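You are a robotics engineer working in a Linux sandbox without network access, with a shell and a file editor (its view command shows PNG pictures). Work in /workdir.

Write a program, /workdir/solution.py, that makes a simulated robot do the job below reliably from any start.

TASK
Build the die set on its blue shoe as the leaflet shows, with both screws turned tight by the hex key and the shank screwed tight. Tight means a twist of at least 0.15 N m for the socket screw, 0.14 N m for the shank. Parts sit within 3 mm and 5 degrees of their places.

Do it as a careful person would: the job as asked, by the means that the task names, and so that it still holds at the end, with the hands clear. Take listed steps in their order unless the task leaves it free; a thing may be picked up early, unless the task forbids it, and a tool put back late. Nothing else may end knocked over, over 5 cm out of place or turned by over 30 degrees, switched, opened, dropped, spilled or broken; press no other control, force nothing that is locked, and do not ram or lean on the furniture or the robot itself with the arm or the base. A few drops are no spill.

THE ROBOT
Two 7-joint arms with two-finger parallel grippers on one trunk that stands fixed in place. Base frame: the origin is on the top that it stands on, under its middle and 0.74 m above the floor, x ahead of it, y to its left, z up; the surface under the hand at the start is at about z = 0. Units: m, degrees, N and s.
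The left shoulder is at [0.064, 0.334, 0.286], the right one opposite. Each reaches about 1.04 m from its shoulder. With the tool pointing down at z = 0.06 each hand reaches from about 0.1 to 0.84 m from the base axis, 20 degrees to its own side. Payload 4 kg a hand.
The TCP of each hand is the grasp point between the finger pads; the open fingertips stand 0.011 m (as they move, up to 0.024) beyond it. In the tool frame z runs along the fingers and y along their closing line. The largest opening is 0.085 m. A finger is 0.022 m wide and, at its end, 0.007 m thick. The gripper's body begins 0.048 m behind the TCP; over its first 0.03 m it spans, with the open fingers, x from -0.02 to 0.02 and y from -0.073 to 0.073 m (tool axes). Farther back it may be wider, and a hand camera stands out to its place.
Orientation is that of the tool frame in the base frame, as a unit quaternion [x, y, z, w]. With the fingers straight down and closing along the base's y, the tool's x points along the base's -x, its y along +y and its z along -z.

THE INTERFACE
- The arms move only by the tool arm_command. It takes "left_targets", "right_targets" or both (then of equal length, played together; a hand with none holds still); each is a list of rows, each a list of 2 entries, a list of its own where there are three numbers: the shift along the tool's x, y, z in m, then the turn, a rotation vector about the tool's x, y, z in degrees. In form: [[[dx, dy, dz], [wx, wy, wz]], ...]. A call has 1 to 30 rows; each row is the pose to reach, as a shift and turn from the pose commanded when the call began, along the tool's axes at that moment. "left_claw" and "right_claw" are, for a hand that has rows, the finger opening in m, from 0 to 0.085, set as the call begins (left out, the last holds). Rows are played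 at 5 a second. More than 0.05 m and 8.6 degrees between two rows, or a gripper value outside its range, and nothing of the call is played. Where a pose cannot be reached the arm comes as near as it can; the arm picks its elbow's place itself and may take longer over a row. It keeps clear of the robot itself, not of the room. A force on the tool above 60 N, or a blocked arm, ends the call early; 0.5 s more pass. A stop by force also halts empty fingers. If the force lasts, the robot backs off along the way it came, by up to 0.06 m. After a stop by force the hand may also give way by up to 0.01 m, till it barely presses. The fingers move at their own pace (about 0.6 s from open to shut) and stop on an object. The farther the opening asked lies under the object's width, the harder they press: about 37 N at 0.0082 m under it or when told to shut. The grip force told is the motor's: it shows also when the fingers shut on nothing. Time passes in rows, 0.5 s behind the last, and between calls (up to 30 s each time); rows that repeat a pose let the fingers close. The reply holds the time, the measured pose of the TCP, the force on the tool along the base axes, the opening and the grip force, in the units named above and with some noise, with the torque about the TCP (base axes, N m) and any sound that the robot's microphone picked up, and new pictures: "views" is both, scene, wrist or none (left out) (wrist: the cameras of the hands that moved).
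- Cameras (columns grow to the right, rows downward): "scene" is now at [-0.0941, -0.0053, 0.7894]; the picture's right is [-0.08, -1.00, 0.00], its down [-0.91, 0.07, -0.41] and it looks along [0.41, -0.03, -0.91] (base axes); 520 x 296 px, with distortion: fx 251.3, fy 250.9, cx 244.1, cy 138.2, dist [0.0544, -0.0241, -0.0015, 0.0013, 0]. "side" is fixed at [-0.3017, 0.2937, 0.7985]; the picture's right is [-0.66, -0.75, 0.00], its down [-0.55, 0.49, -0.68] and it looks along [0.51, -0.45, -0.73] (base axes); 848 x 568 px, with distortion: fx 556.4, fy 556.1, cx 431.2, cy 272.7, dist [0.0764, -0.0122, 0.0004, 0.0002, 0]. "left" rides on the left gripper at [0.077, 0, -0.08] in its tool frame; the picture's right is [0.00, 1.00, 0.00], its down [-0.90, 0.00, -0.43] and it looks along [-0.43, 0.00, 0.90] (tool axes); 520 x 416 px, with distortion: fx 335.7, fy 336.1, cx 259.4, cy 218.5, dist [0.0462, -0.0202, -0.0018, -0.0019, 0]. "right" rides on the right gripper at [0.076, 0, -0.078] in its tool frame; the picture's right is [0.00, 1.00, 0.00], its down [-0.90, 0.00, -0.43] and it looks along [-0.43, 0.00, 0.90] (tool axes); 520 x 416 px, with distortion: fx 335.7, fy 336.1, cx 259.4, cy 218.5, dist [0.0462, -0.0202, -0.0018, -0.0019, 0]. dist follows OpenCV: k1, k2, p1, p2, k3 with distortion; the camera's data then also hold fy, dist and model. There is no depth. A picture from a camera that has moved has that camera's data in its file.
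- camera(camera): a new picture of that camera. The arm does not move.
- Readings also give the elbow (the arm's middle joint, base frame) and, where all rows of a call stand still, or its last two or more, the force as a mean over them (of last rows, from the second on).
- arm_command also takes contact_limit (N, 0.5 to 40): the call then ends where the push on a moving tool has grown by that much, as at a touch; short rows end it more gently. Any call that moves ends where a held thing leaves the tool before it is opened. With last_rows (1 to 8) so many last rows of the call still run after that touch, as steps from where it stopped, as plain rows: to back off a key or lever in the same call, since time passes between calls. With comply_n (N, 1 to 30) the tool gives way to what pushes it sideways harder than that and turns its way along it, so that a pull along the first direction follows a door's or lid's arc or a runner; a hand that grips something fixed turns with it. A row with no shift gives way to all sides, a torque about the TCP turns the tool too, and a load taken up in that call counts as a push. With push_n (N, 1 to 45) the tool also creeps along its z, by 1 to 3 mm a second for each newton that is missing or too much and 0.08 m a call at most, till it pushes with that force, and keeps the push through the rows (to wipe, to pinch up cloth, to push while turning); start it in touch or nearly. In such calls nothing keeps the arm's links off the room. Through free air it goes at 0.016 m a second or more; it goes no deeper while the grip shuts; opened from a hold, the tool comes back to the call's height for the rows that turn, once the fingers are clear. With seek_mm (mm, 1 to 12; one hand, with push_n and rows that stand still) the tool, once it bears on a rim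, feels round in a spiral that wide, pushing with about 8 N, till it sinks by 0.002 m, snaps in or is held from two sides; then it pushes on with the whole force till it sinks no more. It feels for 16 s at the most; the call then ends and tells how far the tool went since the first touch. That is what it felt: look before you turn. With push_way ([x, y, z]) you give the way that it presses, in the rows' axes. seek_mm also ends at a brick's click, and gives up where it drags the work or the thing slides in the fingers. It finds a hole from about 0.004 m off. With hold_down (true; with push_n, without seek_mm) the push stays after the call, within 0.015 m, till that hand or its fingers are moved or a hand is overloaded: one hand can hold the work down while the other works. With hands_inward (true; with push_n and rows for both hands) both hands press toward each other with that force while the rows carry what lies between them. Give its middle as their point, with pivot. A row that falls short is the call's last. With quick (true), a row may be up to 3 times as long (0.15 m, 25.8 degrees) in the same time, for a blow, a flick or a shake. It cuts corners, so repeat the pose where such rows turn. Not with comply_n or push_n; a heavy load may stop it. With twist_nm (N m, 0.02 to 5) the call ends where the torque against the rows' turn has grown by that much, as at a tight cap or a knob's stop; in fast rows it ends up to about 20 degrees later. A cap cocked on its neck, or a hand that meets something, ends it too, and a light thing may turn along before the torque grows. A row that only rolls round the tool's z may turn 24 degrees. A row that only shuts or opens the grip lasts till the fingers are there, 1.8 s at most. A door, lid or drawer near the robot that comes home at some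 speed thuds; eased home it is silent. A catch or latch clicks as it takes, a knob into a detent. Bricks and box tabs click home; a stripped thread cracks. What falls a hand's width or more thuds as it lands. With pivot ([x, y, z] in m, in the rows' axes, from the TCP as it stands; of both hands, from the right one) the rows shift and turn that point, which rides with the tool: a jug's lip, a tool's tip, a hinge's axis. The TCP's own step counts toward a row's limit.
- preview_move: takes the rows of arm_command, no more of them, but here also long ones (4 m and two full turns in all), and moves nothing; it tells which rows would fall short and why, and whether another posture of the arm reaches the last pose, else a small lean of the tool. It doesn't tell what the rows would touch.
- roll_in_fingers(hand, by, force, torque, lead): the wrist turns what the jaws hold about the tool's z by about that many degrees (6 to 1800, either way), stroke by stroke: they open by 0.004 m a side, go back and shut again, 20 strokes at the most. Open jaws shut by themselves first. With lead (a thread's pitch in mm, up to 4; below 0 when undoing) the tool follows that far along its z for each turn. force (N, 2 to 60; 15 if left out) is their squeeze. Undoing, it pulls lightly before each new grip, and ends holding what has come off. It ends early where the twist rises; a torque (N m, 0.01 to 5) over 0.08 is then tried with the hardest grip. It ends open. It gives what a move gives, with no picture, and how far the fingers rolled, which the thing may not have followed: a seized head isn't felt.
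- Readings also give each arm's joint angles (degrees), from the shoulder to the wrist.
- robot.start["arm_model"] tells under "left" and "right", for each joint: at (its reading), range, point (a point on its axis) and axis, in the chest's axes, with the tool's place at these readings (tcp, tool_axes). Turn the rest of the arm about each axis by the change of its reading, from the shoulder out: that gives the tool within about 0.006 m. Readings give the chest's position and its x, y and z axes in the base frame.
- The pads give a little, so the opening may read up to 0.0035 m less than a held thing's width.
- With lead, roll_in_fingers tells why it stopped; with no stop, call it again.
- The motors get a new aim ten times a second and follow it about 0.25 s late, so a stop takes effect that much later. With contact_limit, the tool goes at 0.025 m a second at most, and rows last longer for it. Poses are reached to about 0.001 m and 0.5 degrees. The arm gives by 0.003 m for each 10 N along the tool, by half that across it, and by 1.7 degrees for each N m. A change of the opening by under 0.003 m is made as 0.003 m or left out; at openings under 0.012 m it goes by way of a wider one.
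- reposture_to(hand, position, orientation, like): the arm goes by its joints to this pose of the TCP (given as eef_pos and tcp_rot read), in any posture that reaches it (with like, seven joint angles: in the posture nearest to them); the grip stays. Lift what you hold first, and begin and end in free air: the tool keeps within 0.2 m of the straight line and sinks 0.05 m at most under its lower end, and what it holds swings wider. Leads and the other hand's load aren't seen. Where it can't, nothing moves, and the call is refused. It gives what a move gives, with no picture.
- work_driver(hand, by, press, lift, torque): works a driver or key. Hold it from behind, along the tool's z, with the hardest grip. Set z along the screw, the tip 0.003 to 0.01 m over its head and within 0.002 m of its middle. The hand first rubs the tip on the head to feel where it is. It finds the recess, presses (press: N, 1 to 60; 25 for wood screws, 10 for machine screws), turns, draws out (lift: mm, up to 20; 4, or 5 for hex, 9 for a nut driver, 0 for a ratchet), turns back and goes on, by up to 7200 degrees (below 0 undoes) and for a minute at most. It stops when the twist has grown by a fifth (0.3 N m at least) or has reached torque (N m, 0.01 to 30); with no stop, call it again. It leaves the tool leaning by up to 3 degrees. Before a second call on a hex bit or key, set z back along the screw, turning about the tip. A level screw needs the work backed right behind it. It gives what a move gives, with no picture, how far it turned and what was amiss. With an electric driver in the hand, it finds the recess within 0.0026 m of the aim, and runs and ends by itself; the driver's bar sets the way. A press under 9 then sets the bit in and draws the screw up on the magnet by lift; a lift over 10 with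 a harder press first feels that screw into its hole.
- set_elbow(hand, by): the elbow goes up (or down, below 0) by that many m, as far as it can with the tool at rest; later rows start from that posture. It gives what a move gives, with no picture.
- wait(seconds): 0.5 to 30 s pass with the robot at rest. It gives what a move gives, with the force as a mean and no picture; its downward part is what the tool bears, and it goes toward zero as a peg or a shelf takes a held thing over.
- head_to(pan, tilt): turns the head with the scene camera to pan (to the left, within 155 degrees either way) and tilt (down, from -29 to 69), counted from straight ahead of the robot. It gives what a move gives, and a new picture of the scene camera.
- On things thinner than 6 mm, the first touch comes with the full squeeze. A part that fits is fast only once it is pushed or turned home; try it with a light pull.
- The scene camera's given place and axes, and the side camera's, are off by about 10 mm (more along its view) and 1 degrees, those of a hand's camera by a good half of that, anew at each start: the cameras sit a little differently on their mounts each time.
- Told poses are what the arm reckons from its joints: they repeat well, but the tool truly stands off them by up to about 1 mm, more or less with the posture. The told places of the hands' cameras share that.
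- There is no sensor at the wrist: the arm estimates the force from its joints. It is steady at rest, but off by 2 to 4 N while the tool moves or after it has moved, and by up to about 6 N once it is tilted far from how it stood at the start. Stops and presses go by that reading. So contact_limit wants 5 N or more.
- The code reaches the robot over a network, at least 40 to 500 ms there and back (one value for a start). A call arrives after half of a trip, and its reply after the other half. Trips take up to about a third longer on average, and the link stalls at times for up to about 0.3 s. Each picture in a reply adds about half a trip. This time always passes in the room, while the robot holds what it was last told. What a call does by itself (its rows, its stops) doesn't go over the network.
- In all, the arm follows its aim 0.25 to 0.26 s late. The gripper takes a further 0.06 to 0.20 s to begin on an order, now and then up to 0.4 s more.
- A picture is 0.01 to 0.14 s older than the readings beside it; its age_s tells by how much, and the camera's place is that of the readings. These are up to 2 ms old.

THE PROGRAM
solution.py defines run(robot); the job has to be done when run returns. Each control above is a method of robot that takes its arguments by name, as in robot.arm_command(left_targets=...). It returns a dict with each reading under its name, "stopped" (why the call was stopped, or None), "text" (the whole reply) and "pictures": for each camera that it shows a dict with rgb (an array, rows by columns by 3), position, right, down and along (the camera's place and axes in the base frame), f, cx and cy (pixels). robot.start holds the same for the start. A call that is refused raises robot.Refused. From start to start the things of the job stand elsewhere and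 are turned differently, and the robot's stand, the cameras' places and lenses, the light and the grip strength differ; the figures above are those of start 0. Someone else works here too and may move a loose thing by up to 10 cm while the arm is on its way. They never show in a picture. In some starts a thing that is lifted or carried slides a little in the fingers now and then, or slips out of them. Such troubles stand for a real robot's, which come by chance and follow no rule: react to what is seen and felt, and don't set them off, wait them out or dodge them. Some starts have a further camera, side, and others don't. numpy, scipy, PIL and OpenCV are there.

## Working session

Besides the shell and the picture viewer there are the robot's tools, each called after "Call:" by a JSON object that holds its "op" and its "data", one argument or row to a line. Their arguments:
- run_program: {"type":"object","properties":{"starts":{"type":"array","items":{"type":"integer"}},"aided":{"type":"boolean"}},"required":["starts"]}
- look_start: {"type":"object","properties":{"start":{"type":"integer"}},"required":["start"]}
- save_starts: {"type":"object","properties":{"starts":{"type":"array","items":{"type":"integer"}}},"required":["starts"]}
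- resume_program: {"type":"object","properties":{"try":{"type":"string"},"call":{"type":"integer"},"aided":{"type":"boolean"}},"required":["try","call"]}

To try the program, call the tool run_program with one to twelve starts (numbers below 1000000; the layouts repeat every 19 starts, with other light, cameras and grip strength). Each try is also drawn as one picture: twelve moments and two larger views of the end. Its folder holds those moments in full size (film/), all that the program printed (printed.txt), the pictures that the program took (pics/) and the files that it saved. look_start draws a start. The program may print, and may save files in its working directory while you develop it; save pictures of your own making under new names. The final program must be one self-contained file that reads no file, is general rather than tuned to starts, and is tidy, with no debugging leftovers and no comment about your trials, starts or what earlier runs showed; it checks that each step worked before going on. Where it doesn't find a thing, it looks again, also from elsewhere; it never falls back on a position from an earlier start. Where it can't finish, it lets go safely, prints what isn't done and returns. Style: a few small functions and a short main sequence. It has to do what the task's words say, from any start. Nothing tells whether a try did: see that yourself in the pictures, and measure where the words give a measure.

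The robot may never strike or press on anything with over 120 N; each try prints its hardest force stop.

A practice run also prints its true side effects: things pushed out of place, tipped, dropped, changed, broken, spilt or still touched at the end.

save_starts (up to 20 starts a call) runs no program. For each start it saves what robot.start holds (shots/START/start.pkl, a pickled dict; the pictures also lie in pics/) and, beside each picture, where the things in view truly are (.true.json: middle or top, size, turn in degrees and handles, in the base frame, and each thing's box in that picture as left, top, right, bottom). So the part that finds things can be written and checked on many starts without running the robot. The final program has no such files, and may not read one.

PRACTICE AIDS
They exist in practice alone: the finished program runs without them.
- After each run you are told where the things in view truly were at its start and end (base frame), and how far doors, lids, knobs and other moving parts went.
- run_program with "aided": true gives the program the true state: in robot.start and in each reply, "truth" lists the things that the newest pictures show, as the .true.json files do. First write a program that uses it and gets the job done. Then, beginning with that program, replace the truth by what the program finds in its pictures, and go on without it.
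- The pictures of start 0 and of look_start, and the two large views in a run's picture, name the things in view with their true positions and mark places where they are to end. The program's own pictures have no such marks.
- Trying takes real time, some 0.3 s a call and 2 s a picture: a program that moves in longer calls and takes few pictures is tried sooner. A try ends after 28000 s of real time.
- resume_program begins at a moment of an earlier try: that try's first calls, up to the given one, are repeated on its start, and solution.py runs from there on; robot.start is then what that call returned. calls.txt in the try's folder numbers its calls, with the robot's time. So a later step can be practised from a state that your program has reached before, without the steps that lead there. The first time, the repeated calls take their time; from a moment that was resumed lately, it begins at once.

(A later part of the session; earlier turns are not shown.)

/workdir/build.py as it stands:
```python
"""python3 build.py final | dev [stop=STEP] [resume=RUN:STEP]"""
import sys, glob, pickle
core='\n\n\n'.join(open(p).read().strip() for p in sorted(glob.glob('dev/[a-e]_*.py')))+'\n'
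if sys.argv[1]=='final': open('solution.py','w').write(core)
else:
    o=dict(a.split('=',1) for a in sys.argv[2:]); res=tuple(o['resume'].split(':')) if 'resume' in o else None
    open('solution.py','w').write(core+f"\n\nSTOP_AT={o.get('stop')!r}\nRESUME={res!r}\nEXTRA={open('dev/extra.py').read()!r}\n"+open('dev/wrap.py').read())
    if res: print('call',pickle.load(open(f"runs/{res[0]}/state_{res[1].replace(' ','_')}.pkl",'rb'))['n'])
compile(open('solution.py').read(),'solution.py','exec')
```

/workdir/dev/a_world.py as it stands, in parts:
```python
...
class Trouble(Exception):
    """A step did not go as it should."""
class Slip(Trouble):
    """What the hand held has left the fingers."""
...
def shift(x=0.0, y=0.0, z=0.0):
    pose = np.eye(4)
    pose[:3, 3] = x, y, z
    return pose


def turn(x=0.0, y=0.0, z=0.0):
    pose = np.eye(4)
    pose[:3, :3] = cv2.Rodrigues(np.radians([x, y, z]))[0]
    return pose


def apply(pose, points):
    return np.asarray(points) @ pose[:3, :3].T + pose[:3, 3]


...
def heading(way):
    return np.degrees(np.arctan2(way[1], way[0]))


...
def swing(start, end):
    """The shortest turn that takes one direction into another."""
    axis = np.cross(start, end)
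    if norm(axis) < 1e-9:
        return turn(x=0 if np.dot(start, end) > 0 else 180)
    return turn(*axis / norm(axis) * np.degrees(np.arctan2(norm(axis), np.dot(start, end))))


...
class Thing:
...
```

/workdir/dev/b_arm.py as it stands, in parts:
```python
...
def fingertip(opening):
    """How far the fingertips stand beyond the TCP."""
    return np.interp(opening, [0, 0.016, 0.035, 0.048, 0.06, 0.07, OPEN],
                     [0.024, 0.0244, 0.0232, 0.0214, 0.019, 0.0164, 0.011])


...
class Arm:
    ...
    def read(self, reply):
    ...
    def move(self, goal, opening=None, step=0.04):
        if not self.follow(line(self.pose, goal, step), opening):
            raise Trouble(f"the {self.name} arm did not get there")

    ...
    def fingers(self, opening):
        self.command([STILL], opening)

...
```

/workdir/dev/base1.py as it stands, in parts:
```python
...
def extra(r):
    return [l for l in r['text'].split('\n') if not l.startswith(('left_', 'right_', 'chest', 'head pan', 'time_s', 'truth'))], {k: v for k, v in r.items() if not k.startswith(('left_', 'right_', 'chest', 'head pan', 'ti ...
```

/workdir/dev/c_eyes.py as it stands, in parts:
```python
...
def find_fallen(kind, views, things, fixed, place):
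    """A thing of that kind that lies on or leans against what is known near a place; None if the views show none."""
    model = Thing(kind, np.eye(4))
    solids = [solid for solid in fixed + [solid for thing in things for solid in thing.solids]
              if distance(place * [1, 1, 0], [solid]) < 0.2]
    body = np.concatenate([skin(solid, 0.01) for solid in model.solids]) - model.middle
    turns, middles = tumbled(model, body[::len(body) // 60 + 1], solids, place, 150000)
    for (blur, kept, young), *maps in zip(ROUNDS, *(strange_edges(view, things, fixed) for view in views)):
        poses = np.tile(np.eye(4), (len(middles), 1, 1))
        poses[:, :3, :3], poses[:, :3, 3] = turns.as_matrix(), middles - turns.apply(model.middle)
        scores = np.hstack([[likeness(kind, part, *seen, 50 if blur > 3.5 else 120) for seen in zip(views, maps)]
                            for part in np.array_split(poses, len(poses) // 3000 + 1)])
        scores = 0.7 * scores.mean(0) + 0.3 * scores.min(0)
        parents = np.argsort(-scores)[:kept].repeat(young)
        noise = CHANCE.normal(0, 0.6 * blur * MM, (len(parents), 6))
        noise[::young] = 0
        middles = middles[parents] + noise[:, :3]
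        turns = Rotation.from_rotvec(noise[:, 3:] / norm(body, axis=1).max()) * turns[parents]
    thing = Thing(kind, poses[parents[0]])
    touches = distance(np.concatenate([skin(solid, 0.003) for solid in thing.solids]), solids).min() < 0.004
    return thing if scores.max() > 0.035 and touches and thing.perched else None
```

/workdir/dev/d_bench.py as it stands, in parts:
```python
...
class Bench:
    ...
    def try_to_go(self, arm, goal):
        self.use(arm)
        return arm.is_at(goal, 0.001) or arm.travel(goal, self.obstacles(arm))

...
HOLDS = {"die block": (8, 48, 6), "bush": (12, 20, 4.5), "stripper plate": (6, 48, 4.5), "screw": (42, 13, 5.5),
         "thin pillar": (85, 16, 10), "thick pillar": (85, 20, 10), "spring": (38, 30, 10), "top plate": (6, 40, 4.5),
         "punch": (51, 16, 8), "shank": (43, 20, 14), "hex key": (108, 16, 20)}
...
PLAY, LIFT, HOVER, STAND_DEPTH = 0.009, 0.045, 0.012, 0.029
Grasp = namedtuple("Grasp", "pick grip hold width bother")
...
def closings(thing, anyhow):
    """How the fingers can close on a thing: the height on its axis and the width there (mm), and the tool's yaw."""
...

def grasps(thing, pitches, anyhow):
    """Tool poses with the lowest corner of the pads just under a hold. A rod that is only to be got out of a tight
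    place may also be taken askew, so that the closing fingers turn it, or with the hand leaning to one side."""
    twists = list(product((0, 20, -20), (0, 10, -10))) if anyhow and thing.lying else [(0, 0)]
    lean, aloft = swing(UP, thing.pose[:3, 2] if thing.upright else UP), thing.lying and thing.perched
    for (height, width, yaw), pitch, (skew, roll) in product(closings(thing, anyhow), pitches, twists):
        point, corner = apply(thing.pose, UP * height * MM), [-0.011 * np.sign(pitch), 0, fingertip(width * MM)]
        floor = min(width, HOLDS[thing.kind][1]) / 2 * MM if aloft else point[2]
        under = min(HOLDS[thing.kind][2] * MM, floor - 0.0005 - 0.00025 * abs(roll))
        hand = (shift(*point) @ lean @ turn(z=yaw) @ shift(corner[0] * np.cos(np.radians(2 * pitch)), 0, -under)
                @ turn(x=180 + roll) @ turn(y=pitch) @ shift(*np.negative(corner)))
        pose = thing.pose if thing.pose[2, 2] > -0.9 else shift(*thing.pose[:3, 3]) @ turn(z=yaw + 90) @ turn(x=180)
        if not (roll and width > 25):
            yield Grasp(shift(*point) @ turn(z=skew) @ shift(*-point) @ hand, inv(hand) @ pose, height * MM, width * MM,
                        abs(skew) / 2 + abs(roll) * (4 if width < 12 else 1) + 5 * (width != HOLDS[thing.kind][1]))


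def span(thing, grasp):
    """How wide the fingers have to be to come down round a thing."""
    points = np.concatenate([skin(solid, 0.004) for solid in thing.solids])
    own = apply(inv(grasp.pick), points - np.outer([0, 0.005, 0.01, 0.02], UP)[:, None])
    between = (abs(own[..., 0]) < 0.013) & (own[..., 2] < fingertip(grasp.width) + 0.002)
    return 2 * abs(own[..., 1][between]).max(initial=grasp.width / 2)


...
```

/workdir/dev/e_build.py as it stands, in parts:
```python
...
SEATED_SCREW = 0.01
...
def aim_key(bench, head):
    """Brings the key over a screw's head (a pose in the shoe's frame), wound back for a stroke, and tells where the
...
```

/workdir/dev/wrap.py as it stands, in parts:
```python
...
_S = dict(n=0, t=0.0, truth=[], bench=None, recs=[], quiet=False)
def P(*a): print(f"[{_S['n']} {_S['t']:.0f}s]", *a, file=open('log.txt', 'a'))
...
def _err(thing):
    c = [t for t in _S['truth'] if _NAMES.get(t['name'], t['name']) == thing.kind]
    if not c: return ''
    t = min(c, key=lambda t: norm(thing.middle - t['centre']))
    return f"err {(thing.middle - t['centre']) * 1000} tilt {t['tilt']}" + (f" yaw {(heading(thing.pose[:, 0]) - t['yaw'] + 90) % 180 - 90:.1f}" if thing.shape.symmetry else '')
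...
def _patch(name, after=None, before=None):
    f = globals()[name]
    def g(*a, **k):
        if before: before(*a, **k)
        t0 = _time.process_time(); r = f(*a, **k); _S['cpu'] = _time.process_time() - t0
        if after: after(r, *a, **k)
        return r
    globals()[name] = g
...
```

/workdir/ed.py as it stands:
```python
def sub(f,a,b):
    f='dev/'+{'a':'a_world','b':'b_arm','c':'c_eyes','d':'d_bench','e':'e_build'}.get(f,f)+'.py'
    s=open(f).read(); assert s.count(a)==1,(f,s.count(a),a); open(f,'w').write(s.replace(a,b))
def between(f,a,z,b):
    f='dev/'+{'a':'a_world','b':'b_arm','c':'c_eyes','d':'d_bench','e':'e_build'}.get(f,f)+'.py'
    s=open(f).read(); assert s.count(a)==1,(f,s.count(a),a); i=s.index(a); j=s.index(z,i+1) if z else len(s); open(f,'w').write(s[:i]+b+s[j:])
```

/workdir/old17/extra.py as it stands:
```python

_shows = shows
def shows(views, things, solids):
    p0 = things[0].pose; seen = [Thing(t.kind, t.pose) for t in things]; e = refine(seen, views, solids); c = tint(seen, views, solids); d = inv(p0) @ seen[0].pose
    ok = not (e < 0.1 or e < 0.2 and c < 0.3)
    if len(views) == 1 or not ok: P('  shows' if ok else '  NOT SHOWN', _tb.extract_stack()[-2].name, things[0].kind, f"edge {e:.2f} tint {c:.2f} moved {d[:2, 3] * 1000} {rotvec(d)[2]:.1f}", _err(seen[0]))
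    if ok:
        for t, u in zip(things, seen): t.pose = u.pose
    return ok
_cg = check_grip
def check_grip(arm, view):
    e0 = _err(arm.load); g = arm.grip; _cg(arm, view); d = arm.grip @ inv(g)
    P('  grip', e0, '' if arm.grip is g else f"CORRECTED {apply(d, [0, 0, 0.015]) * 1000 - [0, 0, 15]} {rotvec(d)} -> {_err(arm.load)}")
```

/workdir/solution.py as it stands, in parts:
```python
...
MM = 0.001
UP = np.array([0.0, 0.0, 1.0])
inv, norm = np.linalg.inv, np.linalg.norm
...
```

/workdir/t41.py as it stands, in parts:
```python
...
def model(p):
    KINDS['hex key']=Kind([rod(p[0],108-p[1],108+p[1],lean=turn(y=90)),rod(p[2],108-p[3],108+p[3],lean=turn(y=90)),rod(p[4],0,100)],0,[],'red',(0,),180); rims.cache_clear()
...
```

```bash
cd /workdir; python3 - <<'E'
from ed import *
between('d','def grasps(thing','        pose = thing.pose if','''def grasps(thing, pitches, anyhow):
    """Tool poses with the lowest corner of the pads just under a hold, or less far if the thing lies on others.
    A rod that is only to be got out of a tight place may also be taken askew, so that the closing fingers turn it,
    or with the hand leaning to one side."""
    twists = list(product((0, 20, -20), (0, 10, -10))) if anyhow and thing.lying else [(0, 0)]
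    lean, depths = swing(UP, thing.pose[:3, 2] if thing.upright else UP), range(1 + thing.perched)
    for (height, width, yaw), pitch, (skew, roll), shallow in product(closings(thing, anyhow), pitches, twists, depths):
        point, corner = apply(thing.pose, UP * height * MM), [-0.011 * np.sign(pitch), 0, fingertip(width * MM)]
        under = min(HOLDS[thing.kind][2] * MM, point[2] - 0.0005 - 0.00025 * abs(roll))
        under = min(under / 2, 0.4 * width * MM) if shallow else under
        hand = (shift(*point) @ lean @ turn(z=yaw) @ shift(corner[0] * np.cos(np.radians(2 * pitch)), 0, -under)
                @ turn(x=180 + roll) @ turn(y=pitch) @ shift(*np.negative(corner)))
''')
between('d','        if not (roll and width > 25):','\n\ndef span','''        bother = abs(skew) / 2 + abs(roll) * (4 if width < 12 else 1) + 5 * (width != HOLDS[thing.kind][1]) + 15 * shallow
        if not (roll and width > 25):
            pick = shift(*point) @ turn(z=skew) @ shift(*-point) @ hand
            yield Grasp(pick, inv(hand) @ pose, height * MM, width * MM, bother)
''')
sub('c','''    thing = Thing(kind, poses[parents[0]])
''','''    thing = Thing(kind, poses[parents[0]])
    if not thing.shape.symmetry:
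        tilt = np.degrees(np.arccos(thing.pose[2, 2]))
        thing.pose = (shift(*thing.middle) @ turn(z=heading(thing.pose[:, 2]) + 90) @ turn(x=tilt * (tilt > 4))
                      @ shift(*-model.middle))
''')
E
cat > mk_drop2.py <<'E'
open('dev/extra.py','w').write(open('dev/extra_plain.py').read()+'''
# fault injection: the load is let fall near the die
_rng = np.random.default_rng(int(_time.time() * 1000) % 100000)
_due = dict.fromkeys(_rng.choice(["die block", "bush", "stripper plate", "screw", "screw", "hex key", "thin pillar", "thick pillar", "spring", "top plate", "punch", "shank"], 6, replace=False))
_lu = line_up
def line_up(bench, arm, seat, height):
    if arm.load.kind in _due:
        del _due[arm.load.kind]
        goal = bench.die[0].pose @ seat; top = max(t.pose[2, 3] + t.height for t in bench.die)
        near = _rng.random() < 0.2
        for _ in range(10):
            at = _rng.uniform(-1, 1, 2) * (0.001 if near else 0.025)
            z = height + HOVER if near else max(top + 0.012 - goal[2, 3], height + HOVER)
            if bench.try_to_go(arm, shift(*at, z) @ goal @ inv(arm.grip)): break
        P('DROPPED', arm.load.kind, at * 1000, z * 1000)
        load = arm.load; arm.load = None; arm.fingers(arm.opening + 0.012); arm.move(shift(z=0.03) @ arm.pose); arm.load = load
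        if not near: raise Trouble('dropped on purpose')
        raise Slip('dropped on purpose over its place')
    return _lu(bench, arm, seat, height)
_fh = free_hand
def free_hand(bench):
    arm = bench.working
    if arm.load and arm.opening > 0.012 + min(HOLDS[arm.load.kind][1], 6) * MM and _S.get('dropped'): arm.load = None
    _S['dropped'] = False
    return _fh(bench)
_ti = Trouble.__init__
def _ti2(s, text):
    _S['dropped'] = 'on purpose' in str(text); _ti(s, text)
Trouble.__init__ = _ti2
_patch('find_fallen', lambda t, kind, *a: P('  fallen', kind, f"{_S['cpu']:.0f}s", t and (_err(t), round(np.degrees(np.arccos(t.pose[2, 2]))))))
_patch('look_again', lambda t, b, flat, v: P('  again: flat', flat and _err(flat), np.array(_S['edges']) * 100, '->', 'flat' if t is flat else 'FALLEN'))
def drive(bench, screw):
    head = inv(bench.die[0].pose) @ shift(*screw.pose[:3, 3] + UP * screw.height)
    aim_key(bench, head)
    screw.pose = shift(z=SEATED_SCREW - screw.pose[2, 3]) @ screw.pose
''')
E
python3 - <<'E'
import re
s=open('/workdir/dev/extra_plain.py').read()
s+='''_patch('find_fallen', lambda t, kind, *a: P('  fallen', kind, f"{_S['cpu']:.0f}s", t and (_err(t), round(np.degrees(np.arccos(t.pose[2, 2]))))))
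_patch('look_again', lambda t, b, flat, v: P('  again: flat', flat and _err(flat), np.array(_S['edges']) * 100, '->', 'flat' if t is flat else 'FALLEN'))
'''
open('/workdir/dev/extra_plain.py','w').write(s)
m=open('/workdir/mk_drop2.py').read()
m='\n'.join(l for l in m.split('\n') if not l.startswith("_patch('"))
open('/workdir/mk_drop2.py','w').write(m)
E
export OMP_NUM_THREADS=1 OPENBLAS_NUM_THREADS=1; timeout 500 python3 plan_test.py 0 17 3 > pa.txt 2>&1 & timeout 500 python3 plan_test.py 13 15 8 > pb.txt 2>&1; wait; cat pa.txt pb.txt
```

```text
0 29s 2162 rows 24 views, die blo l15>15, bush r0>0, strippe r-15>-15b5.0, screw r-40>46, screw l-10>-10b20.0, screw l-30>56, hex key r0>0, POST l pitch 65 d 0.20 slack 22, home, thin pi l15>15, thick p l15>15, spring l0>-0 r6.1, spring l0>0, top pla l0>0, punch l0>-0, shank l10>10, shank l-40>66, shank l0>0
17 15s 2023 rows 24 views, die blo r0>-0, bush l0>0, strippe r0>0, screw l-20>66, screw l10>10b15.0, screw r-30>56, hex key r0>0, POST l pitch 65 d 0.20 slack 14, home, thin pi r0>0, thick p r0>0, spring r15>15, spring r0>-0, top pla l15>15, punch l0>-0, shank r50>-56, shank r0>0
3 23s 1892 rows 24 views, die blo l0>0b5.0, bush l0>-0, strippe l15>15, screw l-20>66, screw l0>0b5.0, screw l-30>56, hex key r0>-0, POST l pitch 65 d 0.20 slack 18, home, thin pi r0>0, thick p r0>0, spring r0>-0, spring r0>0, top pla r0>0, punch r0>0, shank r0>0, shank r-30>76, shank r0>0
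13 20s 1949 rows 24 views, die blo r15>15, bush r0>-0, strippe l0>0b5.0, screw l0>0b5.0, screw l-30>56, screw l0>0b5.0, screw r-30>56, hex key r0>0, POST l pitch 65 d 0.20 slack 15, home, thin pi r0>0, thick p r0>0, spring r0>-0, spring l0>0, top pla l0>-0, punch l0>0, shank l-40>66, shank l0>0
15 17s 2015 rows 24 views, die blo r0>0b5.0, bush r0>-0, strippe r15>15, screw l20>20b10.0, screw r-30>56, screw l-20>66, hex key r0>0, POST l pitch 65 d 0.20 slack 20, home, thin pi r0>0, thick p r0>0, spring r0>0, spring r0>-0, top pla l0>0, punch r0>0, shank r-30>76, shank r0>0
8 18s 1914 rows 24 views, die blo r0>-0, bush r15>15, strippe l0>0, screw l-20>66, screw l0>-0b5.0, screw l-30>56, hex key l0>0, POST r pitch 65 d 0.25 slack 23, home, thin pi l0>-0, thick p l0>-0, spring r15>15, spring l0>-0, top pla l0>-0, punch l0>0, shank l-30>76, shank l0>0
```

```bash
cd /workdir; python3 mk_drop2.py; python3 build.py dev; cp dev/extra_plain.py dev/extra.py
```

```text
(no output)
```

Call:
{"op": "run_program", "data": {
  "starts": [14,15,16,17,18,20,22,25],
  "aided": true
}}

```text
start 14: the program ran to its end; ended at 2699 s after 1523 calls; force stops 0; side effects: none; picture: runs/024_start14/film.png
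truly, at the start (base frame, m): thin pillar middle [0.245, -0.209, 0.056], turned -90.0 degrees; thick pillar middle [0.245, -0.249, 0.056], turned -90.0 degrees; die block middle [0.143, -0.147, 0.008], turned 53.0 degrees; die bush middle [0.18, -0.079, 0.008], turned -118.0 degrees; stripper plate middle [0.39, 0.22, 0.006], turned -19.0 degrees; die spring middle [0.317, 0.064, 0.025], turned 165.0 degrees; die spring middle [0.387, 0.044, 0.025], turned -42.0 degrees; top plate middle [0.203, 0.094, 0.01], turned 176.0 degrees; punch middle [0.369, -0.052, 0.028], turned -79.0 degrees; socket screw middle [0.167, -0.408, 0.005], turned 172.0 degrees; socket screw middle [0.305, -0.214, 0.005], turned 11.0 degrees; shank middle [0.393, -0.152, 0.016], turned -165.0 degrees; die shoe middle [0.275, -0.05, 0.021], turned -90.0 degrees; leaflet middle [0.595, -0.063, 0.133], turned -91.0 degrees; paste tin middle [0.641, -0.522, 0.023], turned -93.0 degrees; hex key middle [0.36, -0.321, 0.063], turned -90.0 degrees
truly, at the end (base frame, m): thin pillar middle [0.275, 0.006, 0.053], turned -71.0 degrees; thick pillar middle [0.275, -0.106, 0.053], turned -71.0 degrees; die block middle [0.275, -0.05, 0.028], turned 90.0 degrees; die bush middle [0.276, -0.05, 0.028], turned 135.0 degrees; stripper plate middle [0.275, -0.05, 0.042], turned -90.0 degrees; die spring middle [0.276, -0.106, 0.045], turned 165.0 degrees; die spring middle [0.275, 0.006, 0.045], turned 74.0 degrees; top plate middle [0.086, -0.067, 0.02], turned -76.0 degrees; punch middle [0.371, -0.052, 0.028], turned -81.0 degrees; socket screw middle [0.289, -0.071, 0.04], turned 46.0 degrees; socket screw middle [0.261, -0.029, 0.04], turned 81.0 degrees; shank middle [0.393, -0.152, 0.016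], turned -165.0 degrees
Stopped because the top plate was not found. Not done: top plate, punch, shank, screwing the shank tight.

start 15: the program ran to its end; ended at 1579 s after 892 calls; force stops 0; side effects: none; picture: runs/024_start15/film.png
truly, at the start (base frame, m): thin pillar middle [0.295, -0.259, 0.056], turned -90.0 degrees; thick pillar middle [0.295, -0.299, 0.056], turned -90.0 degrees; die block middle [0.195, 0.013, 0.008], turned 139.0 degrees; die bush middle [0.278, 0.246, 0.008], turned 167.0 degrees; stripper plate middle [0.122, 0.202, 0.006], turned -106.0 degrees; die spring middle [0.377, 0.019, 0.025], turned 163.0 degrees; die spring middle [0.301, 0.153, 0.025], turned -171.0 degrees; top plate middle [0.406, 0.24, 0.01], turned 95.0 degrees; punch middle [0.406, -0.207, 0.028], turned -58.0 degrees; socket screw middle [0.176, -0.242, 0.005], turned 103.0 degrees; socket screw middle [0.16, -0.324, 0.005], turned -92.0 degrees; shank middle [0.432, -0.102, 0.016], turned -134.0 degrees; hex key middle [0.41, -0.371, 0.063], turned -90.0 degrees; leaflet middle [0.653, -0.02, 0.133], turned -87.0 degrees; carton middle [0.691, -0.465, 0.025], turned -89.0 degrees; tool oil spray can middle [0.691, 0.348, 0.1], turned -93.0 degrees
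truly, at the end (base frame, m): thin pillar middle [0.324, -0.044, 0.053], turned -120.0 degrees; thick pillar middle [0.326, -0.156, 0.053], turned -155.0 degrees; die block middle [0.325, -0.1, 0.028], turned 90.0 degrees; die bush middle [0.325, -0.1, 0.028], turned 126.0 degrees; stripper plate middle [0.325, -0.1, 0.042], turned -90.0 degrees; die spring middle [0.325, -0.044, 0.045], turned 139.0 degrees; die spring middle [0.326, -0.156, 0.045], turned -176.0 degrees; top plate middle [0.325, -0.1, 0.08], turned -88.0 degrees; punch middle [0.325, -0.1, 0.072], turned -42.0 degrees; socket screw middle [0.311, -0.079, 0.04], turned 59.0 degrees; socket screw middle [0.339, -0.121, 0.04], turned 108.0 degrees; shank middle [0.325, -0.1, 0.109], turned 117.0 degrees; hex key middle [0.41, -0.371, 0.063], turned -90.0 degrees

start 16: the program ran to its end; ended at 1288 s after 851 calls; force stops 0; side effects: none; picture: runs/024_start16/film.png
truly, at the start (base frame, m): thin pillar middle [0.295, -0.159, 0.056], turned -90.0 degrees; thick pillar middle [0.295, -0.199, 0.056], turned -90.0 degrees; die block middle [0.165, 0.238, 0.008], turned -77.0 degrees; die bush middle [0.179, -0.047, 0.008], turned 130.0 degrees; stripper plate middle [0.461, 0.353, 0.006], turned 160.0 degrees; die spring middle [0.343, -0.118, 0.025], turned 118.0 degrees; die spring middle [0.17, 0.32, 0.025], turned -37.0 degrees; top plate middle [0.378, 0.197, 0.01], turned -167.0 degrees; punch middle [0.188, -0.288, 0.028], turned 113.0 degrees; socket screw middle [0.237, -0.159, 0.005], turned 86.0 degrees; socket screw middle [0.338, -0.251, 0.005], turned -39.0 degrees; shank middle [0.474, 0.084, 0.016], turned -11.0 degrees; hex key middle [0.41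, -0.271, 0.063], turned -90.0 degrees; leaflet middle [0.627, -0.043, 0.133], turned -91.0 degrees; die shoe middle [0.325, 0.0, 0.021], turned -90.0 degrees; carton middle [0.691, -0.365, 0.025], turned -89.0 degrees
truly, at the end (base frame, m): thin pillar middle [0.325, 0.056, 0.053], turned -71.0 degrees; thick pillar middle [0.325, -0.056, 0.053], turned -72.0 degrees; die block middle [0.325, 0.0, 0.028], turned -90.0 degrees; die bush middle [0.325, 0.0, 0.028], turned 129.0 degrees; stripper plate middle [0.325, 0.0, 0.042], turned 90.0 degrees; die spring middle [0.325, -0.056, 0.045], turned 136.0 degrees; die spring middle [0.322, 0.056, 0.045], turned -34.0 degrees; top plate middle [0.391, 0.03, 0.015], turned -80.0 degrees; punch middle [0.188, -0.288, 0.028], turned 113.0 degrees; socket screw middle [0.339, -0.021, 0.04], turned -82.0 degrees; socket screw middle [0.311, 0.021, 0.04], turned -102.0 degrees; shank middle [0.474, 0.084, 0.016], turned -11.0 degrees
Stopped because the top plate cannot be reached. Not done: top plate, punch, shank, screwing the shank tight.

start 17: the program ran to its end; ended at 2212 s after 1242 calls; force stops 0; side effects: none; picture: runs/024_start17/film.png
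truly, at the start (base frame, m): thin pillar middle [0.245, -0.109, 0.056], turned -90.0 degrees; thick pillar middle [0.245, -0.149, 0.056], turned -90.0 degrees; die block middle [0.109, 0.088, 0.008], turned 86.0 degrees; die bush middle [0.46, 0.245, 0.008], turned 36.0 degrees; stripper plate middle [0.186, 0.181, 0.006], turned -156.0 degrees; die spring middle [0.297, -0.098, 0.025], turned 139.0 degrees; die spring middle [0.193, 0.281, 0.025], turned -174.0 degrees; top plate middle [0.323, 0.452, 0.01], turned 149.0 degrees; punch middle [0.431, 0.004, 0.028], turned 56.0 degrees; socket screw middle [0.263, -0.271, 0.005], turned 19.0 degrees; socket screw middle [0.088, -0.219, 0.005], turned -174.0 degrees; shank middle [0.441, -0.061, 0.016], turned -35.0 degrees; hex key middle [0.36, -0.221, 0.063], turned -90.0 degrees; leaflet middle [0.611, 0.026, 0.133], turned -94.0 degrees; die shoe middle [0.275, 0.05, 0.021], turned -90.0 degrees; carton middle [0.641, -0.315, 0.025], turned -89.0 degrees
truly, at the end (base frame, m): thin pillar middle [0.275, 0.106, 0.053], turned -69.0 degrees; thick pillar middle [0.275, -0.006, 0.053], turned -74.0 degrees; die block middle [0.275, 0.05, 0.028], turned 90.0 degrees; die bush middle [0.275, 0.05, 0.028], turned -25.0 degrees; stripper plate middle [0.275, 0.05, 0.042], turned 90.0 degrees; die spring middle [0.275, -0.006, 0.045], turned 140.0 degrees; die spring middle [0.275, 0.106, 0.045], turned 143.0 degrees; top plate middle [0.275, 0.051, 0.08], turned -90.0 degrees; punch middle [0.275, 0.051, 0.072], turned 54.0 degrees; socket screw middle [0.261, 0.071, 0.04], turned -81.0 degrees; socket screw middle [0.289, 0.029, 0.04], turned 48.0 degrees; shank middle [0.275, 0.051, 0.109], turned 158.0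 degrees

start 18: the program ran to its end; ended at 1122 s after 741 calls; force stops 0; side effects: none; picture: runs/024_start18/film.png
truly, at the start (base frame, m): thin pillar middle [0.245, -0.109, 0.056], turned -90.0 degrees; thick pillar middle [0.245, -0.149, 0.056], turned -90.0 degrees; die block middle [0.384, -0.069, 0.008], turned 54.0 degrees; die bush middle [0.446, 0.249, 0.008], turned -116.0 degrees; stripper plate middle [0.318, 0.199, 0.006], turned -114.0 degrees; die spring middle [0.115, 0.187, 0.025], turned -35.0 degrees; die spring middle [0.383, 0.107, 0.025], turned 54.0 degrees; top plate middle [0.329, 0.407, 0.01], turned -100.0 degrees; punch middle [0.287, -0.109, 0.028], turned 132.0 degrees; socket screw middle [0.434, -0.227, 0.005], turned -17.0 degrees; socket screw middle [0.163, -0.225, 0.005], turned 94.0 degrees; shank middle [0.406, 0.008, 0.016], turned -15.0 degrees; hex key middle [0.36, -0.221, 0.063], turned -90.0 degrees; leaflet middle [0.604, 0.033, 0.133], turned -87.0 degrees; die shoe middle [0.275, 0.05, 0.021], turned -90.0 degrees; tool oil spray can middle [0.641, 0.498, 0.1], turned -93.0 degrees
truly, at the end (base frame, m): thin pillar middle [0.245, -0.109, 0.056], turned -90.0 degrees; thick pillar middle [0.245, -0.149, 0.056], turned -90.0 degrees; die block middle [0.275, 0.05, 0.028], turned 90.0 degrees; die bush middle [0.275, 0.051, 0.028], turned -144.0 degrees; stripper plate middle [0.275, 0.05, 0.042], turned -90.0 degrees; die spring middle [0.115, 0.187, 0.025], turned -35.0 degrees; die spring middle [0.383, 0.107, 0.025], turned 54.0 degrees; top plate middle [0.329, 0.407, 0.01], turned -100.0 degrees; punch middle [0.287, -0.109, 0.028], turned 132.0 degrees; socket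 screw middle [0.434, -0.227, 0.005], turned -17.0 degrees; socket screw middle [0.283, 0.034, 0.071], turned 24.0 degrees; shank middle [0.406, 0.008, 0.016], turned -15.0 degrees
Stopped because the screw cannot be reached. Not done: first screw, second screw, tightening the screws, thin pillar, thick pillar, first spring, second spring, top plate, punch, shank, screwing the shank tight.

start 20: the program ran to its end; ended at 495 s after 331 calls; force stops 0; side effects: pt screw0 is still touched; picture: runs/024_start20/film.png
truly, at the start (base frame, m): thin pillar middle [0.096, -0.038, 0.056], turned -135.0 degrees; thick pillar middle [0.068, -0.066, 0.056], turned -135.0 degrees; die block middle [0.422, 0.13, 0.008], turned 126.0 degrees; die bush middle [0.365, 0.068, 0.008], turned -43.0 degrees; stripper plate middle [0.287, 0.374, 0.006], turned -54.0 degrees; die spring middle [0.485, 0.23, 0.025], turned -168.0 degrees; die spring middle [0.161, 0.257, 0.025], turned 140.0 degrees; top plate middle [0.359, 0.215, 0.01], turned -136.0 degrees; punch middle [0.326, 0.032, 0.028], turned -5.0 degrees; socket screw middle [0.083, -0.118, 0.005], turned 155.0 degrees; socket screw middle [-0.033, -0.125, 0.005], turned 131.0 degrees; shank middle [0.21, -0.169, 0.016], turned -1.0 degrees; leaflet middle [0.411, -0.228, 0.133], turned -139.0 degrees; die shoe middle [0.23, 0.053, 0.021], turned -135.0 degrees; hex key middle [0.098, -0.199, 0.063], turned -135.0 degrees; tool oil spray can middle [0.805, 0.112, 0.1], turned -138.0 degrees
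truly, at the end (base frame, m): thin pillar middle [0.096, -0.038, 0.056], turned -135.0 degrees; thick pillar middle [0.068, -0.066, 0.056], turned -135.0 degrees; die block middle [0.23, 0.053, 0.028], turned -135.0 degrees; die bush middle [0.23, 0.053, 0.028], turned 12.0 degrees; stripper plate middle [0.23, 0.053, 0.042], turned 45.0 degrees; die spring middle [0.485, 0.23, 0.025], turned -168.0 degrees; die spring middle [0.161, 0.257, 0.025], turned 140.0 degrees; top plate middle [0.359, 0.215, 0.01], turned -136.0 degrees; punch middle [0.326, 0.032, 0.028], turned -5.0 degrees; socket screw middle [0.434, 0.08, 0.043], turned 154.0 degrees; socket screw middle [-0.033, -0.125, 0.005], turned 131.0 degrees; shank middle [0.21, -0.169, 0.016], turned -1.0 degrees; die shoe middle [0.23, 0.053, 0.021], turned -135.0 degrees; leaflet middle [0.411, -0.228, 0.133], turned -139.0 degrees; tool oil spray can middle [0.805, 0.112, 0.1], turned -138.0 degrees; hex key middle [0.098, -0.199, 0.063], turned -135.0 degrees
Stopped because the left arm did not get there. Not done: first screw, second screw, tightening the screws, thin pillar, thick pillar, first spring, second spring, top plate, punch, shank, screwing the shank tight.
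The hand could not be withdrawn: the left arm did not get there.

start 22: the program ran to its end; ended at 1473 s after 1087 calls; force stops 0; side effects: none; picture: runs/024_start22/film.png
truly, at the start (base frame, m): thin pillar middle [0.295, -0.209, 0.056], turned -90.0 degrees; thick pillar middle [0.295, -0.249, 0.056], turned -90.0 degrees; die block middle [0.163, -0.105, 0.008], turned -176.0 degrees; die bush middle [0.165, 0.058, 0.008], turned -171.0 degrees; stripper plate middle [0.296, 0.291, 0.006], turned -139.0 degrees; die spring middle [0.311, 0.094, 0.025], turned -112.0 degrees; die spring middle [0.471, -0.108, 0.025], turned 28.0 degrees; top plate middle [0.429, 0.061, 0.01], turned -87.0 degrees; punch middle [0.352, -0.206, 0.028], turned -129.0 degrees; socket screw middle [0.166, -0.213, 0.005], turned 117.0 degrees; socket screw middle [0.198, -0.286, 0.005], turned -123.0 degrees; shank middle [0.488, -0.194, 0.016], turned -107.0 degrees; hex key middle [0.41, -0.321, 0.063], turned -90.0 degrees; leaflet middle [0.647, 0.005, 0.133], turned -86.0 degrees; carton middle [0.691, -0.415, 0.025], turned -89.0 degrees; paste tin middle [0.691, -0.522, 0.023], turned -93.0 degrees
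truly, at the end (base frame, m): thin pillar middle [0.295, -0.209, 0.056], turned -90.0 degrees; thick pillar middle [0.295, -0.249, 0.056], turned -90.0 degrees; die block middle [0.326, -0.05, 0.028], turned -90.0 degrees; die bush middle [0.326, -0.05, 0.028], turned 172.0 degrees; stripper plate middle [0.326, -0.05, 0.042], turned -90.0 degrees; die spring middle [0.311, 0.094, 0.025], turned -112.0 degrees; die spring middle [0.471, -0.108, 0.025], turned 28.0 degrees; top plate middle [0.429, 0.061, 0.01], turned -87.0 degrees; punch middle [0.352, -0.206, 0.028], turned -129.0 degrees; socket screw middle [0.34, -0.071, 0.04], turned -30.0 degrees; socket screw middle [0.312, -0.029, 0.04], turned -103.0 degrees; shank middle [0.488, -0.194, 0.016], turned -107.0 degrees
Stopped because the hex key cannot be reached. Not done: tightening the screws, thin pillar, thick pillar, first spring, second spring, top plate, punch, shank, screwing the shank tight.

start 25: the program ran to its end; ended at 2606 s after 1652 calls; force stops 0; side effects: none; picture: runs/024_start25/film.png
truly, at the start (base frame, m): thin pillar middle [0.295, -0.159, 0.056], turned -90.0 degrees; thick pillar middle [0.295, -0.199, 0.056], turned -90.0 degrees; die block middle [0.264, 0.298, 0.008], turned 22.0 degrees; die bush middle [0.206, 0.185, 0.008], turned 5.0 degrees; stripper plate middle [0.349, 0.202, 0.006], turned 39.0 degrees; die spring middle [0.206, 0.115, 0.025], turned -36.0 degrees; die spring middle [0.483, 0.182, 0.025], turned 147.0 degrees; top plate middle [0.438, 0.068, 0.01], turned 98.0 degrees; punch middle [0.329, -0.17, 0.028], turned 141.0 degrees; socket screw middle [0.228, -0.169, 0.005], turned 88.0 degrees; socket screw middle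 [0.148, -0.262, 0.005], turned 122.0 degrees; shank middle [0.455, -0.176, 0.018], turned 174.0 degrees; hex key middle [0.41, -0.271, 0.063], turned -90.0 degrees; tool oil spray can middle [0.691, 0.448, 0.1], turned -93.0 degrees; leaflet middle [0.631, -0.016, 0.133], turned -86.0 degrees; die shoe middle [0.325, 0.0, 0.021], turned -90.0 degrees
truly, at the end (base frame, m): thin pillar middle [0.295, -0.159, 0.056], turned -90.0 degrees; thick pillar middle [0.295, -0.199, 0.056], turned -90.0 degrees; die block middle [0.325, 0.0, 0.028], turned 90.0 degrees; die bush middle [0.325, 0.0, 0.028], turned -16.0 degrees; stripper plate middle [0.325, 0.0, 0.042], turned 90.0 degrees; die spring middle [0.206, 0.115, 0.025], turned -36.0 degrees; die spring middle [0.483, 0.182, 0.025], turned 147.0 degrees; top plate middle [0.438, 0.068, 0.01], turned 98.0 degrees; punch middle [0.329, -0.17, 0.028], turned 141.0 degrees; socket screw middle [0.339, -0.021, 0.04], turned 114.0 degrees; socket screw middle [0.311, 0.021, 0.04], turned 36.0 degrees; shank middle [0.455, -0.176, 0.018], turned 174.0 degrees
Stopped because the hex key was not found. Not done: tightening the screws, thin pillar, thick pillar, first spring, second spring, top plate, punch, shank, screwing the shank tight.
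```

```bash
cd /workdir; for r in 14 15 16 17; do echo "#### $r"; grep -E "DROPPED|TROUBLE|fallen|again:|missing \['|Traceback|Error" runs/024_start$r/log.txt | cut -c1-150; done
```

```text
#### 14
[111 202s] DROPPED die block [-1.8  7.6] 34.0
[113 205s] TROUBLE dropped on purpose
[185 312s]   fallen die block 15s ('err [-0.1 -0.  -0.2] tilt 27 yaw 0.4', 29)
[185 312s]   again: flat err [129.2 251.7 -30. ] tilt 27 yaw 76.5 [22.8 29. ] -> FALLEN
[216 378s] DROPPED bush [ 24.3 -20.1] 20.99999999999999
[218 380s] TROUBLE dropped on purpose
[289 491s]   fallen bush 12s None
[289 491s]   again: flat err [ 0.2  0.6 -0. ] tilt 90 [15.9 19.9] -> flat
[371 670s] DROPPED stripper plate [-0.7  0. ] 18.000000000000004
[373 672s] TROUBLE dropped on purpose over its place
[533 971s] DROPPED spring [ 22.7 -21.1] 95.0
[535 973s] TROUBLE dropped on purpose
[608 1083s]   fallen spring 18s None
[608 1083s]   again: flat err [-0.3  0.6  0.2] tilt 90 [28.9 26.7] -> flat
[699 1288s] DROPPED top plate [-3.6  1.5] 45.0
[701 1290s] TROUBLE dropped on purpose
[773 1398s]   fallen top plate 15s None
[773 1398s]   again: flat None [9.  9.6] -> flat
[773 1398s] stock: missing ['top plate'] 18 views 26s shoe [274.8 -50. ]; shank [ 392.9 -152.1] L; punch [371.6 -51.9]; hex key [ 359.7 -320.6]
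[836 1511s]   fallen top plate 15s None
[836 1511s]   again: flat None [8.9 8.3] -> flat
[836 1511s] stock: missing ['top plate'] 34 views 26s shoe [274.8 -49.8]; shank [ 392.8 -151.8] L; punch [371.6 -51.9]; hex key [ 359.5 -320.6]
[836 1511s] TROUBLE the top plate was not found
[909 1634s]   fallen top plate 14s None
[909 1634s]   again: flat None [9.3 9.4] -> flat
[909 1634s] stock: missing ['top plate'] 18 views 26s shoe [275.  -49.8]; shank [ 393.1 -151.7] L; punch [371.8 -51.9]; hex key [ 360.  -320.4]
[971 1745s]   fallen top plate 14s None
[971 1745s]   again: flat None [8.8 8.3] -> flat
[971 1745s] stock: missing ['top plate'] 34 views 26s shoe [274.8 -49.6]; shank [ 392.7 -151.7] L; punch [372.  -51.8]; hex key [ 359.6 -320.4]
[971 1745s] TROUBLE the top plate was not found
[1043 1864s]   fallen top plate 14s None
[1043 1864s]   again: flat None [8.6 9. ] -> flat
[1043 1864s] stock: missing ['top plate'] 18 views 23s shoe [275.4 -50.2]; shank [ 393.3 -152.3] L; punch [371.8 -51.8]; hex key [ 359.6 -320.6]
[1107 1975s]   fallen top plate 15s None
[1107 1975s]   again: flat None [8.9 8.6] -> flat
[1107 1975s] stock: missing ['top plate'] 34 views 26s shoe [275.1 -49.9]; shank [ 392.7 -152.1] L; punch [371.8 -52. ]; hex key [ 359.6 -320.8]
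[1107 1975s] TROUBLE the top plate was not found
[1178 2095s]   fallen top plate 14s None
[1178 2095s]   again: flat None [8.7 9.2] -> flat
[1178 2095s] stock: missing ['top plate'] 18 views 24s shoe [275.1 -49.9]; shank [ 392.8 -152. ] L; punch [371.8 -52.2]; hex key [ 360.1 -320.6]
[1244 2209s]   fallen top plate 15s None
[1244 2209s]   again: flat None [9.  8.7] -> flat
[1244 2209s] stock: missing ['top plate'] 34 views 25s shoe [274.9 -49.9]; shank [ 392.8 -152. ] L; punch [372.  -52.1]; hex key [ 359.7 -320.5]
[1244 2209s] TROUBLE the top plate was not found
[1316 2328s]   fallen top plate 13s None
[1316 2328s]   again: flat None [8.6 9. ] -> flat
[1316 2328s] stock: missing ['top plate'] 18 views 22s shoe [275.1 -49.9]; shank [ 392.8 -151.9] L; punch [371.8 -52.1]; hex key [ 359.7 -320.5]
[1380 2439s]   fallen top plate 12s None
[1380 2439s]   again: flat None [9.  8.5] -> flat
[1380 2439s] stock: missing ['top plate'] 34 views 22s shoe [274.9 -49.9]; shank [ 393.  -151.9] L; punch [372.  -51.9]; hex key [ 359.7 -320.5]
[1380 2439s] TROUBLE the top plate was not found
[1453 2560s]   fallen top plate 15s None
[1453 2560s]   again: flat None [8.8 9.6] -> flat
[1453 2560s] stock: missing ['top plate'] 18 views 27s shoe [274.9 -49.9]; shank [ 393.1 -151.9] L; punch [371.8 -51.9]; hex key [ 359.7 -320.5]
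[1518 2675s]   fallen top plate 14s None
[1518 2675s]   again: flat None [8.9 8.6] -> flat
[1518 2675s] stock: missing ['top plate'] 34 views 26s shoe [274.9 -49.9]; shank [ 392.9 -151.6] L; punch [371.5 -51.7]; hex key [ 359.5 -320.5]
[1518 2675s] TROUBLE the top plate was not found
[1518 2675s] TROUBLE the top plate was not found
#### 15
[191 305s] DROPPED screw [12.1 13.1] 43.0
[193 308s] TROUBLE dropped on purpose
[264 403s]   fallen screw 16s None
[264 403s]   again: flat err [0.3 0.4 0.6] tilt 86 [14.1 25.1] -> flat
[399 694s] DROPPED thin pillar [-0.5  0.2] 29.0
[401 697s] TROUBLE dropped on purpose over its place
[417 716s] DROPPED thick pillar [-13.7 -21.3] 112.0
[419 719s] TROUBLE dropped on purpose
[489 814s]   fallen thick pillar 19s None
[489 814s]   again: flat err [ 0.2 -0.   0. ] tilt 90 [ 5.  28.2] -> flat
[544 928s] DROPPED spring [19.7 22. ] 95.0
[546 930s] TROUBLE dropped on purpose
[619 1026s]   fallen spring 15s None
[619 1026s]   again: flat err [ 0.3 -0.   0.2] tilt 90 [28.1 29. ] -> flat
[704 1183s] DROPPED top plate [0.7 0.5] 45.0
[706 1185s] TROUBLE dropped on purpose over its place
[724 1214s] DROPPED punch [-16.4 -15.7] 71.00000000000001
[726 1217s] TROUBLE dropped on purpose
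[797 1309s]   fallen punch 12s ('err [ 0.1 -0.8  0.3] tilt 0', 0)
[797 1309s]   again: flat None [ 3.7 34. ] -> FALLEN
#### 16
[105 161s] DROPPED die block [-21.8 -20.6] 34.0
[107 163s] TROUBLE dropped on purpose
[179 250s]   fallen die block 14s ('err [-0.3  0.3 -0.4] tilt 27 yaw 0.4', 26)
[179 250s]   again: flat err [ -0.8  -0.3 -10. ] tilt 27 yaw -0.0 [17.4 34. ] -> FALLEN
[274 406s] DROPPED screw [ 0.6 -0.7] 43.0
[276 409s] TROUBLE dropped on purpose over its place
[462 706s] DROPPED top plate [15.1 23.7] 45.0
[464 708s] TROUBLE dropped on purpose
[536 795s]   fallen top plate 16s ('err [ 3.9 -0.4 -0.8] tilt 154 yaw 0.6', 8)
[536 795s]   again: flat err [ 2.8  0.1 -4.7] tilt 154 yaw -0.0 [13.8 16.1] -> flat
[536 795s] TROUBLE the top plate cannot be reached
[598 884s] TROUBLE the top plate cannot be reached
[661 977s] TROUBLE the top plate cannot be reached
[724 1068s] TROUBLE the top plate cannot be reached
[785 1158s] TROUBLE the top plate cannot be reached
[846 1248s] TROUBLE the top plate cannot be reached
[846 1248s] TROUBLE the top plate cannot be reached
#### 17
[102 178s] DROPPED die block [ 6.4 19.2] 34.0
[104 180s] TROUBLE dropped on purpose
[175 281s]   fallen die block 13s ('err [-0.   0.4  0.9] tilt 0 yaw 0.3', 1)
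[175 281s]   again: flat err [-105.4  110.6  -20. ] tilt 0 yaw -62.4 [21.7 33.5] -> FALLEN
[227 376s] TROUBLE the stripper plate is not where it was
[298 475s]   fallen stripper plate 8s None
[298 475s]   again: flat err [-0.4  0.2  0. ] tilt 0 yaw 0.0 [30.4 28.7] -> flat
[391 658s] DROPPED hex key [ 18.5 -10.7] 12.0
[393 660s] TROUBLE dropped on purpose
[467 773s]   fallen hex key 20s ('err [-0.7  0.6  1.2] tilt 120 yaw -0.6', 120)
[467 773s]   again: flat err [  5.6  -1.3 -26.6] tilt 120 yaw 1.1 [28.  26.4] -> FALLEN
[574 1001s] DROPPED thin pillar [-0.4 -0.9] 29.0
[576 1003s] TROUBLE dropped on purpose over its place
[590 1023s] DROPPED thick pillar [-0.   0.1] 29.0
[592 1025s] TROUBLE dropped on purpose over its place
[636 1110s] TROUBLE the spring does not go in
[775 1328s] DROPPED punch [0.4 0.8] 58.5
[777 1330s] TROUBLE dropped on purpose over its place
[806 1378s] TROUBLE the shank slipped out of the fingers
[880 1480s]   fallen shank 14s None
[880 1480s]   again: flat err [-0.4  0.4  0.8] tilt 106 [14.1 27.8] -> flat
[891 1515s] TROUBLE the shank slipped out of the fingers
[965 1622s]   fallen shank 15s None
[965 1622s]   again: flat err [-0.  -0.4  0.8] tilt 106 [13.  29.6] -> flat
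[991 1696s] TROUBLE the shank is not where it was
[1064 1801s]   fallen shank 12s None
[1064 1801s]   again: flat err [-0.4  0.7  0.8] tilt 106 [14.1 29.4] -> flat
[1093 1865s] DROPPED shank [ -8.  -16.5] 27.00000000000001
[1095 1868s] TROUBLE dropped on purpose
[1167 1971s]   fallen shank 14s None
[1167 1971s]   again: flat err [-0.7 -0.2  0.8] tilt 106 [12.1 26.8] -> flat
```

```bash
cd /workdir; for r in 18 20 22 25; do echo "#### $r"; grep -E "DROPPED|TROUBLE|fallen|again:|missing \['|Traceback|Error" runs/024_start$r/log.txt | cut -c1-120 | uniq -f2 | head -42; done
```

```text
#### 18
[114 180s] TROUBLE the bush is not where it was
[181 267s]   fallen bush 8s None
[181 267s]   again: flat err [ 0.6 -0.1  0. ] tilt 0 [14.9 30.9] -> flat
[198 301s] DROPPED bush [13.5 -7.8] 20.99999999999999
[200 304s] TROUBLE dropped on purpose
[275 396s]   fallen bush 13s ('err [-1.4  1.4  1.2] tilt 0', 18)
[275 396s]   again: flat None [25.8 26.5] -> FALLEN
[353 523s] DROPPED screw [-6.7  4. ] 43.0
[355 526s] TROUBLE dropped on purpose
[426 616s]   fallen screw 16s ('err [ 0.7 -0.4 -0.6] tilt 0', 0)
[426 616s]   again: flat err [ 1.  -0.   0.6] tilt 86 [32.3 33.3] -> FALLEN
[426 616s] TROUBLE the screw cannot be reached
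#### 20
[88 146s] TROUBLE the die block slipped out of the fingers
[148 221s]   fallen die block 13s None
[148 221s]   again: flat err [0.2 0.5 0. ] tilt 180 yaw 0.0 [29.1 29.2] -> flat
[179 273s] DROPPED bush [14.1 -9.5] 20.99999999999999
[181 275s] TROUBLE dropped on purpose
[238 345s]   fallen bush 13s ('err [-0.6  0.1 -0.4] tilt 0', 4)
[238 345s]   again: flat None [23.2 27.1] -> FALLEN
[310 477s] TROUBLE the left arm did not get there
#### 22
[106 158s] DROPPED die block [-1.1 -1.1] 34.0
[108 160s] TROUBLE dropped on purpose
[180 241s]   fallen die block 14s ('err [ 0.5 -0.1 -0.1] tilt 0 yaw 0.0', 1)
[180 241s]   again: flat err [-29.  339.4 -20. ] tilt 0 yaw -48.8 [25.8 37.6] -> FALLEN
[202 283s] TROUBLE the bush is not where it was
[276 370s]   fallen bush 10s None
[276 370s]   again: flat err [-0.1 -0.7  0. ] tilt 0 [15.9 28.3] -> flat
[319 432s] DROPPED stripper plate [-15.4  12.8] 18.000000000000004
[321 434s] TROUBLE dropped on purpose
[394 514s]   fallen stripper plate 11s ('err [-0.1 -0.6  0. ] tilt 0 yaw -0.1', 1)
[394 514s]   again: flat None [30.4 37.7] -> FALLEN
[427 573s] DROPPED screw [-10.6   2.3] 43.0
[429 575s] TROUBLE dropped on purpose
[502 660s]   fallen screw 17s ('err [ 0.6 -0.5 -0.6] tilt 87', 89)
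[502 660s]   again: flat err [-0.9 -1.7  0.6] tilt 86 [34.6 36. ] -> FALLEN
[578 800s] DROPPED hex key [-2.8 20.8] 12.0
[580 802s] TROUBLE dropped on purpose
[653 895s]   fallen hex key 22s ('err [ 0.8 -0.2  1.2] tilt 115 yaw -0.2', 115)
[653 895s]   again: flat err [  2.4   3.8 -22.6] tilt 115 yaw 1.5 [26.3 28. ] -> FALLEN
[749 1048s] TROUBLE the hex key does not go into its stand
[957 1257s]   again: flat err [-80.7  -6.3 -41.6] tilt 142 yaw -0.5 [ 6.4 20.9] -> flat
[957 1257s] TROUBLE the hex key cannot be reached
#### 25
[146 217s] DROPPED stripper plate [12.5 21.4] 18.000000000000004
[148 220s] TROUBLE dropped on purpose
[220 308s]   fallen stripper plate 14s ('err [ 0.3 -0.1 -0.2] tilt 0 yaw 0.9', 2)
[220 308s]   again: flat None [25.4 26.6] -> FALLEN
[274 413s] DROPPED screw [-0.8 -0.6] 43.0
[276 416s] TROUBLE dropped on purpose over its place
[288 433s] TROUBLE the screw is not in its place
[361 524s]   fallen screw 17s None
[361 524s]   again: flat err [0.4 0.  0.6] tilt 86 [18.9 26.1] -> flat
[400 624s] TROUBLE the screw does not go in
[478 729s]   fallen screw 16s None
[478 729s]   again: flat err [0.4 0.  0.6] tilt 86 [19.8 30.8] -> flat
[507 795s] TROUBLE the screw is not where it was
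[577 882s]   fallen screw 13s None
[577 882s]   again: flat err [ 0.7 -0.3  0.6] tilt 86 [13.8 24.3] -> flat
[615 959s] DROPPED hex key [ 0.2 -0.3] 12.0
[617 961s] TROUBLE dropped on purpose over its place
[689 1056s]   fallen hex key 19s ('err [-0.   0.3 -1.1] tilt 6 yaw -0.3', 6)
[689 1056s]   again: flat None [ 6.6 24.3] -> FALLEN
[924 1493s] TROUBLE the hex key does not go into its stand
[1117 1841s] TROUBLE the hex key slipped out of the fingers
[1189 1928s]   fallen hex key 12s None
[1189 1928s]   again: flat None [25.3 25.3] -> flat
[1189 1928s] stock: missing ['hex key'] 18 views 21s shoe [325.1   0. ]; spring [206.6 114.8]; spring [482.6 181.5]; top
[1247 2016s]   fallen hex key 12s None
[1247 2016s]   again: flat None [26.9 26.9] -> flat
[1247 2016s] stock: missing ['hex key'] 34 views 24s shoe [325.1   0. ]; spring [206.6 114.8]; spring [482.9 181.3]; top
[1247 2016s] TROUBLE the hex key was not found
[1320 2116s]   fallen hex key 14s None
[1320 2116s]   again: flat None [25.6 25.7] -> flat
[1320 2116s] stock: missing ['hex key'] 18 views 24s shoe [325.1   0. ]; spring [206.4 114.6]; spring [482.6 181.5]; top
[1380 2208s]   fallen hex key 9s None
[1380 2208s]   again: flat None [26.6 26.4] -> flat
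[1380 2208s] stock: missing ['hex key'] 34 views 21s shoe [325.1   0. ]; spring [206.4 114.8]; spring [482.9 181.3]; top
[1380 2208s] TROUBLE the hex key was not found
[1451 2301s]   fallen hex key 15s None
[1451 2301s]   again: flat None [25.6 25.3] -> flat
[1451 2301s] stock: missing ['hex key'] 18 views 23s shoe [325.1  -0.2]; spring [206.6 114.8]; spring [482.9 181.9]; top
[1510 2391s]   fallen hex key 11s None
[1510 2391s]   again: flat None [26.3 26.7] -> flat
[1510 2391s] stock: missing ['hex key'] 34 views 21s shoe [325.1   0. ]; spring [206.6 114.8]; spring [482.9 181.7]; top
[1510 2391s] TROUBLE the hex key was not found
```

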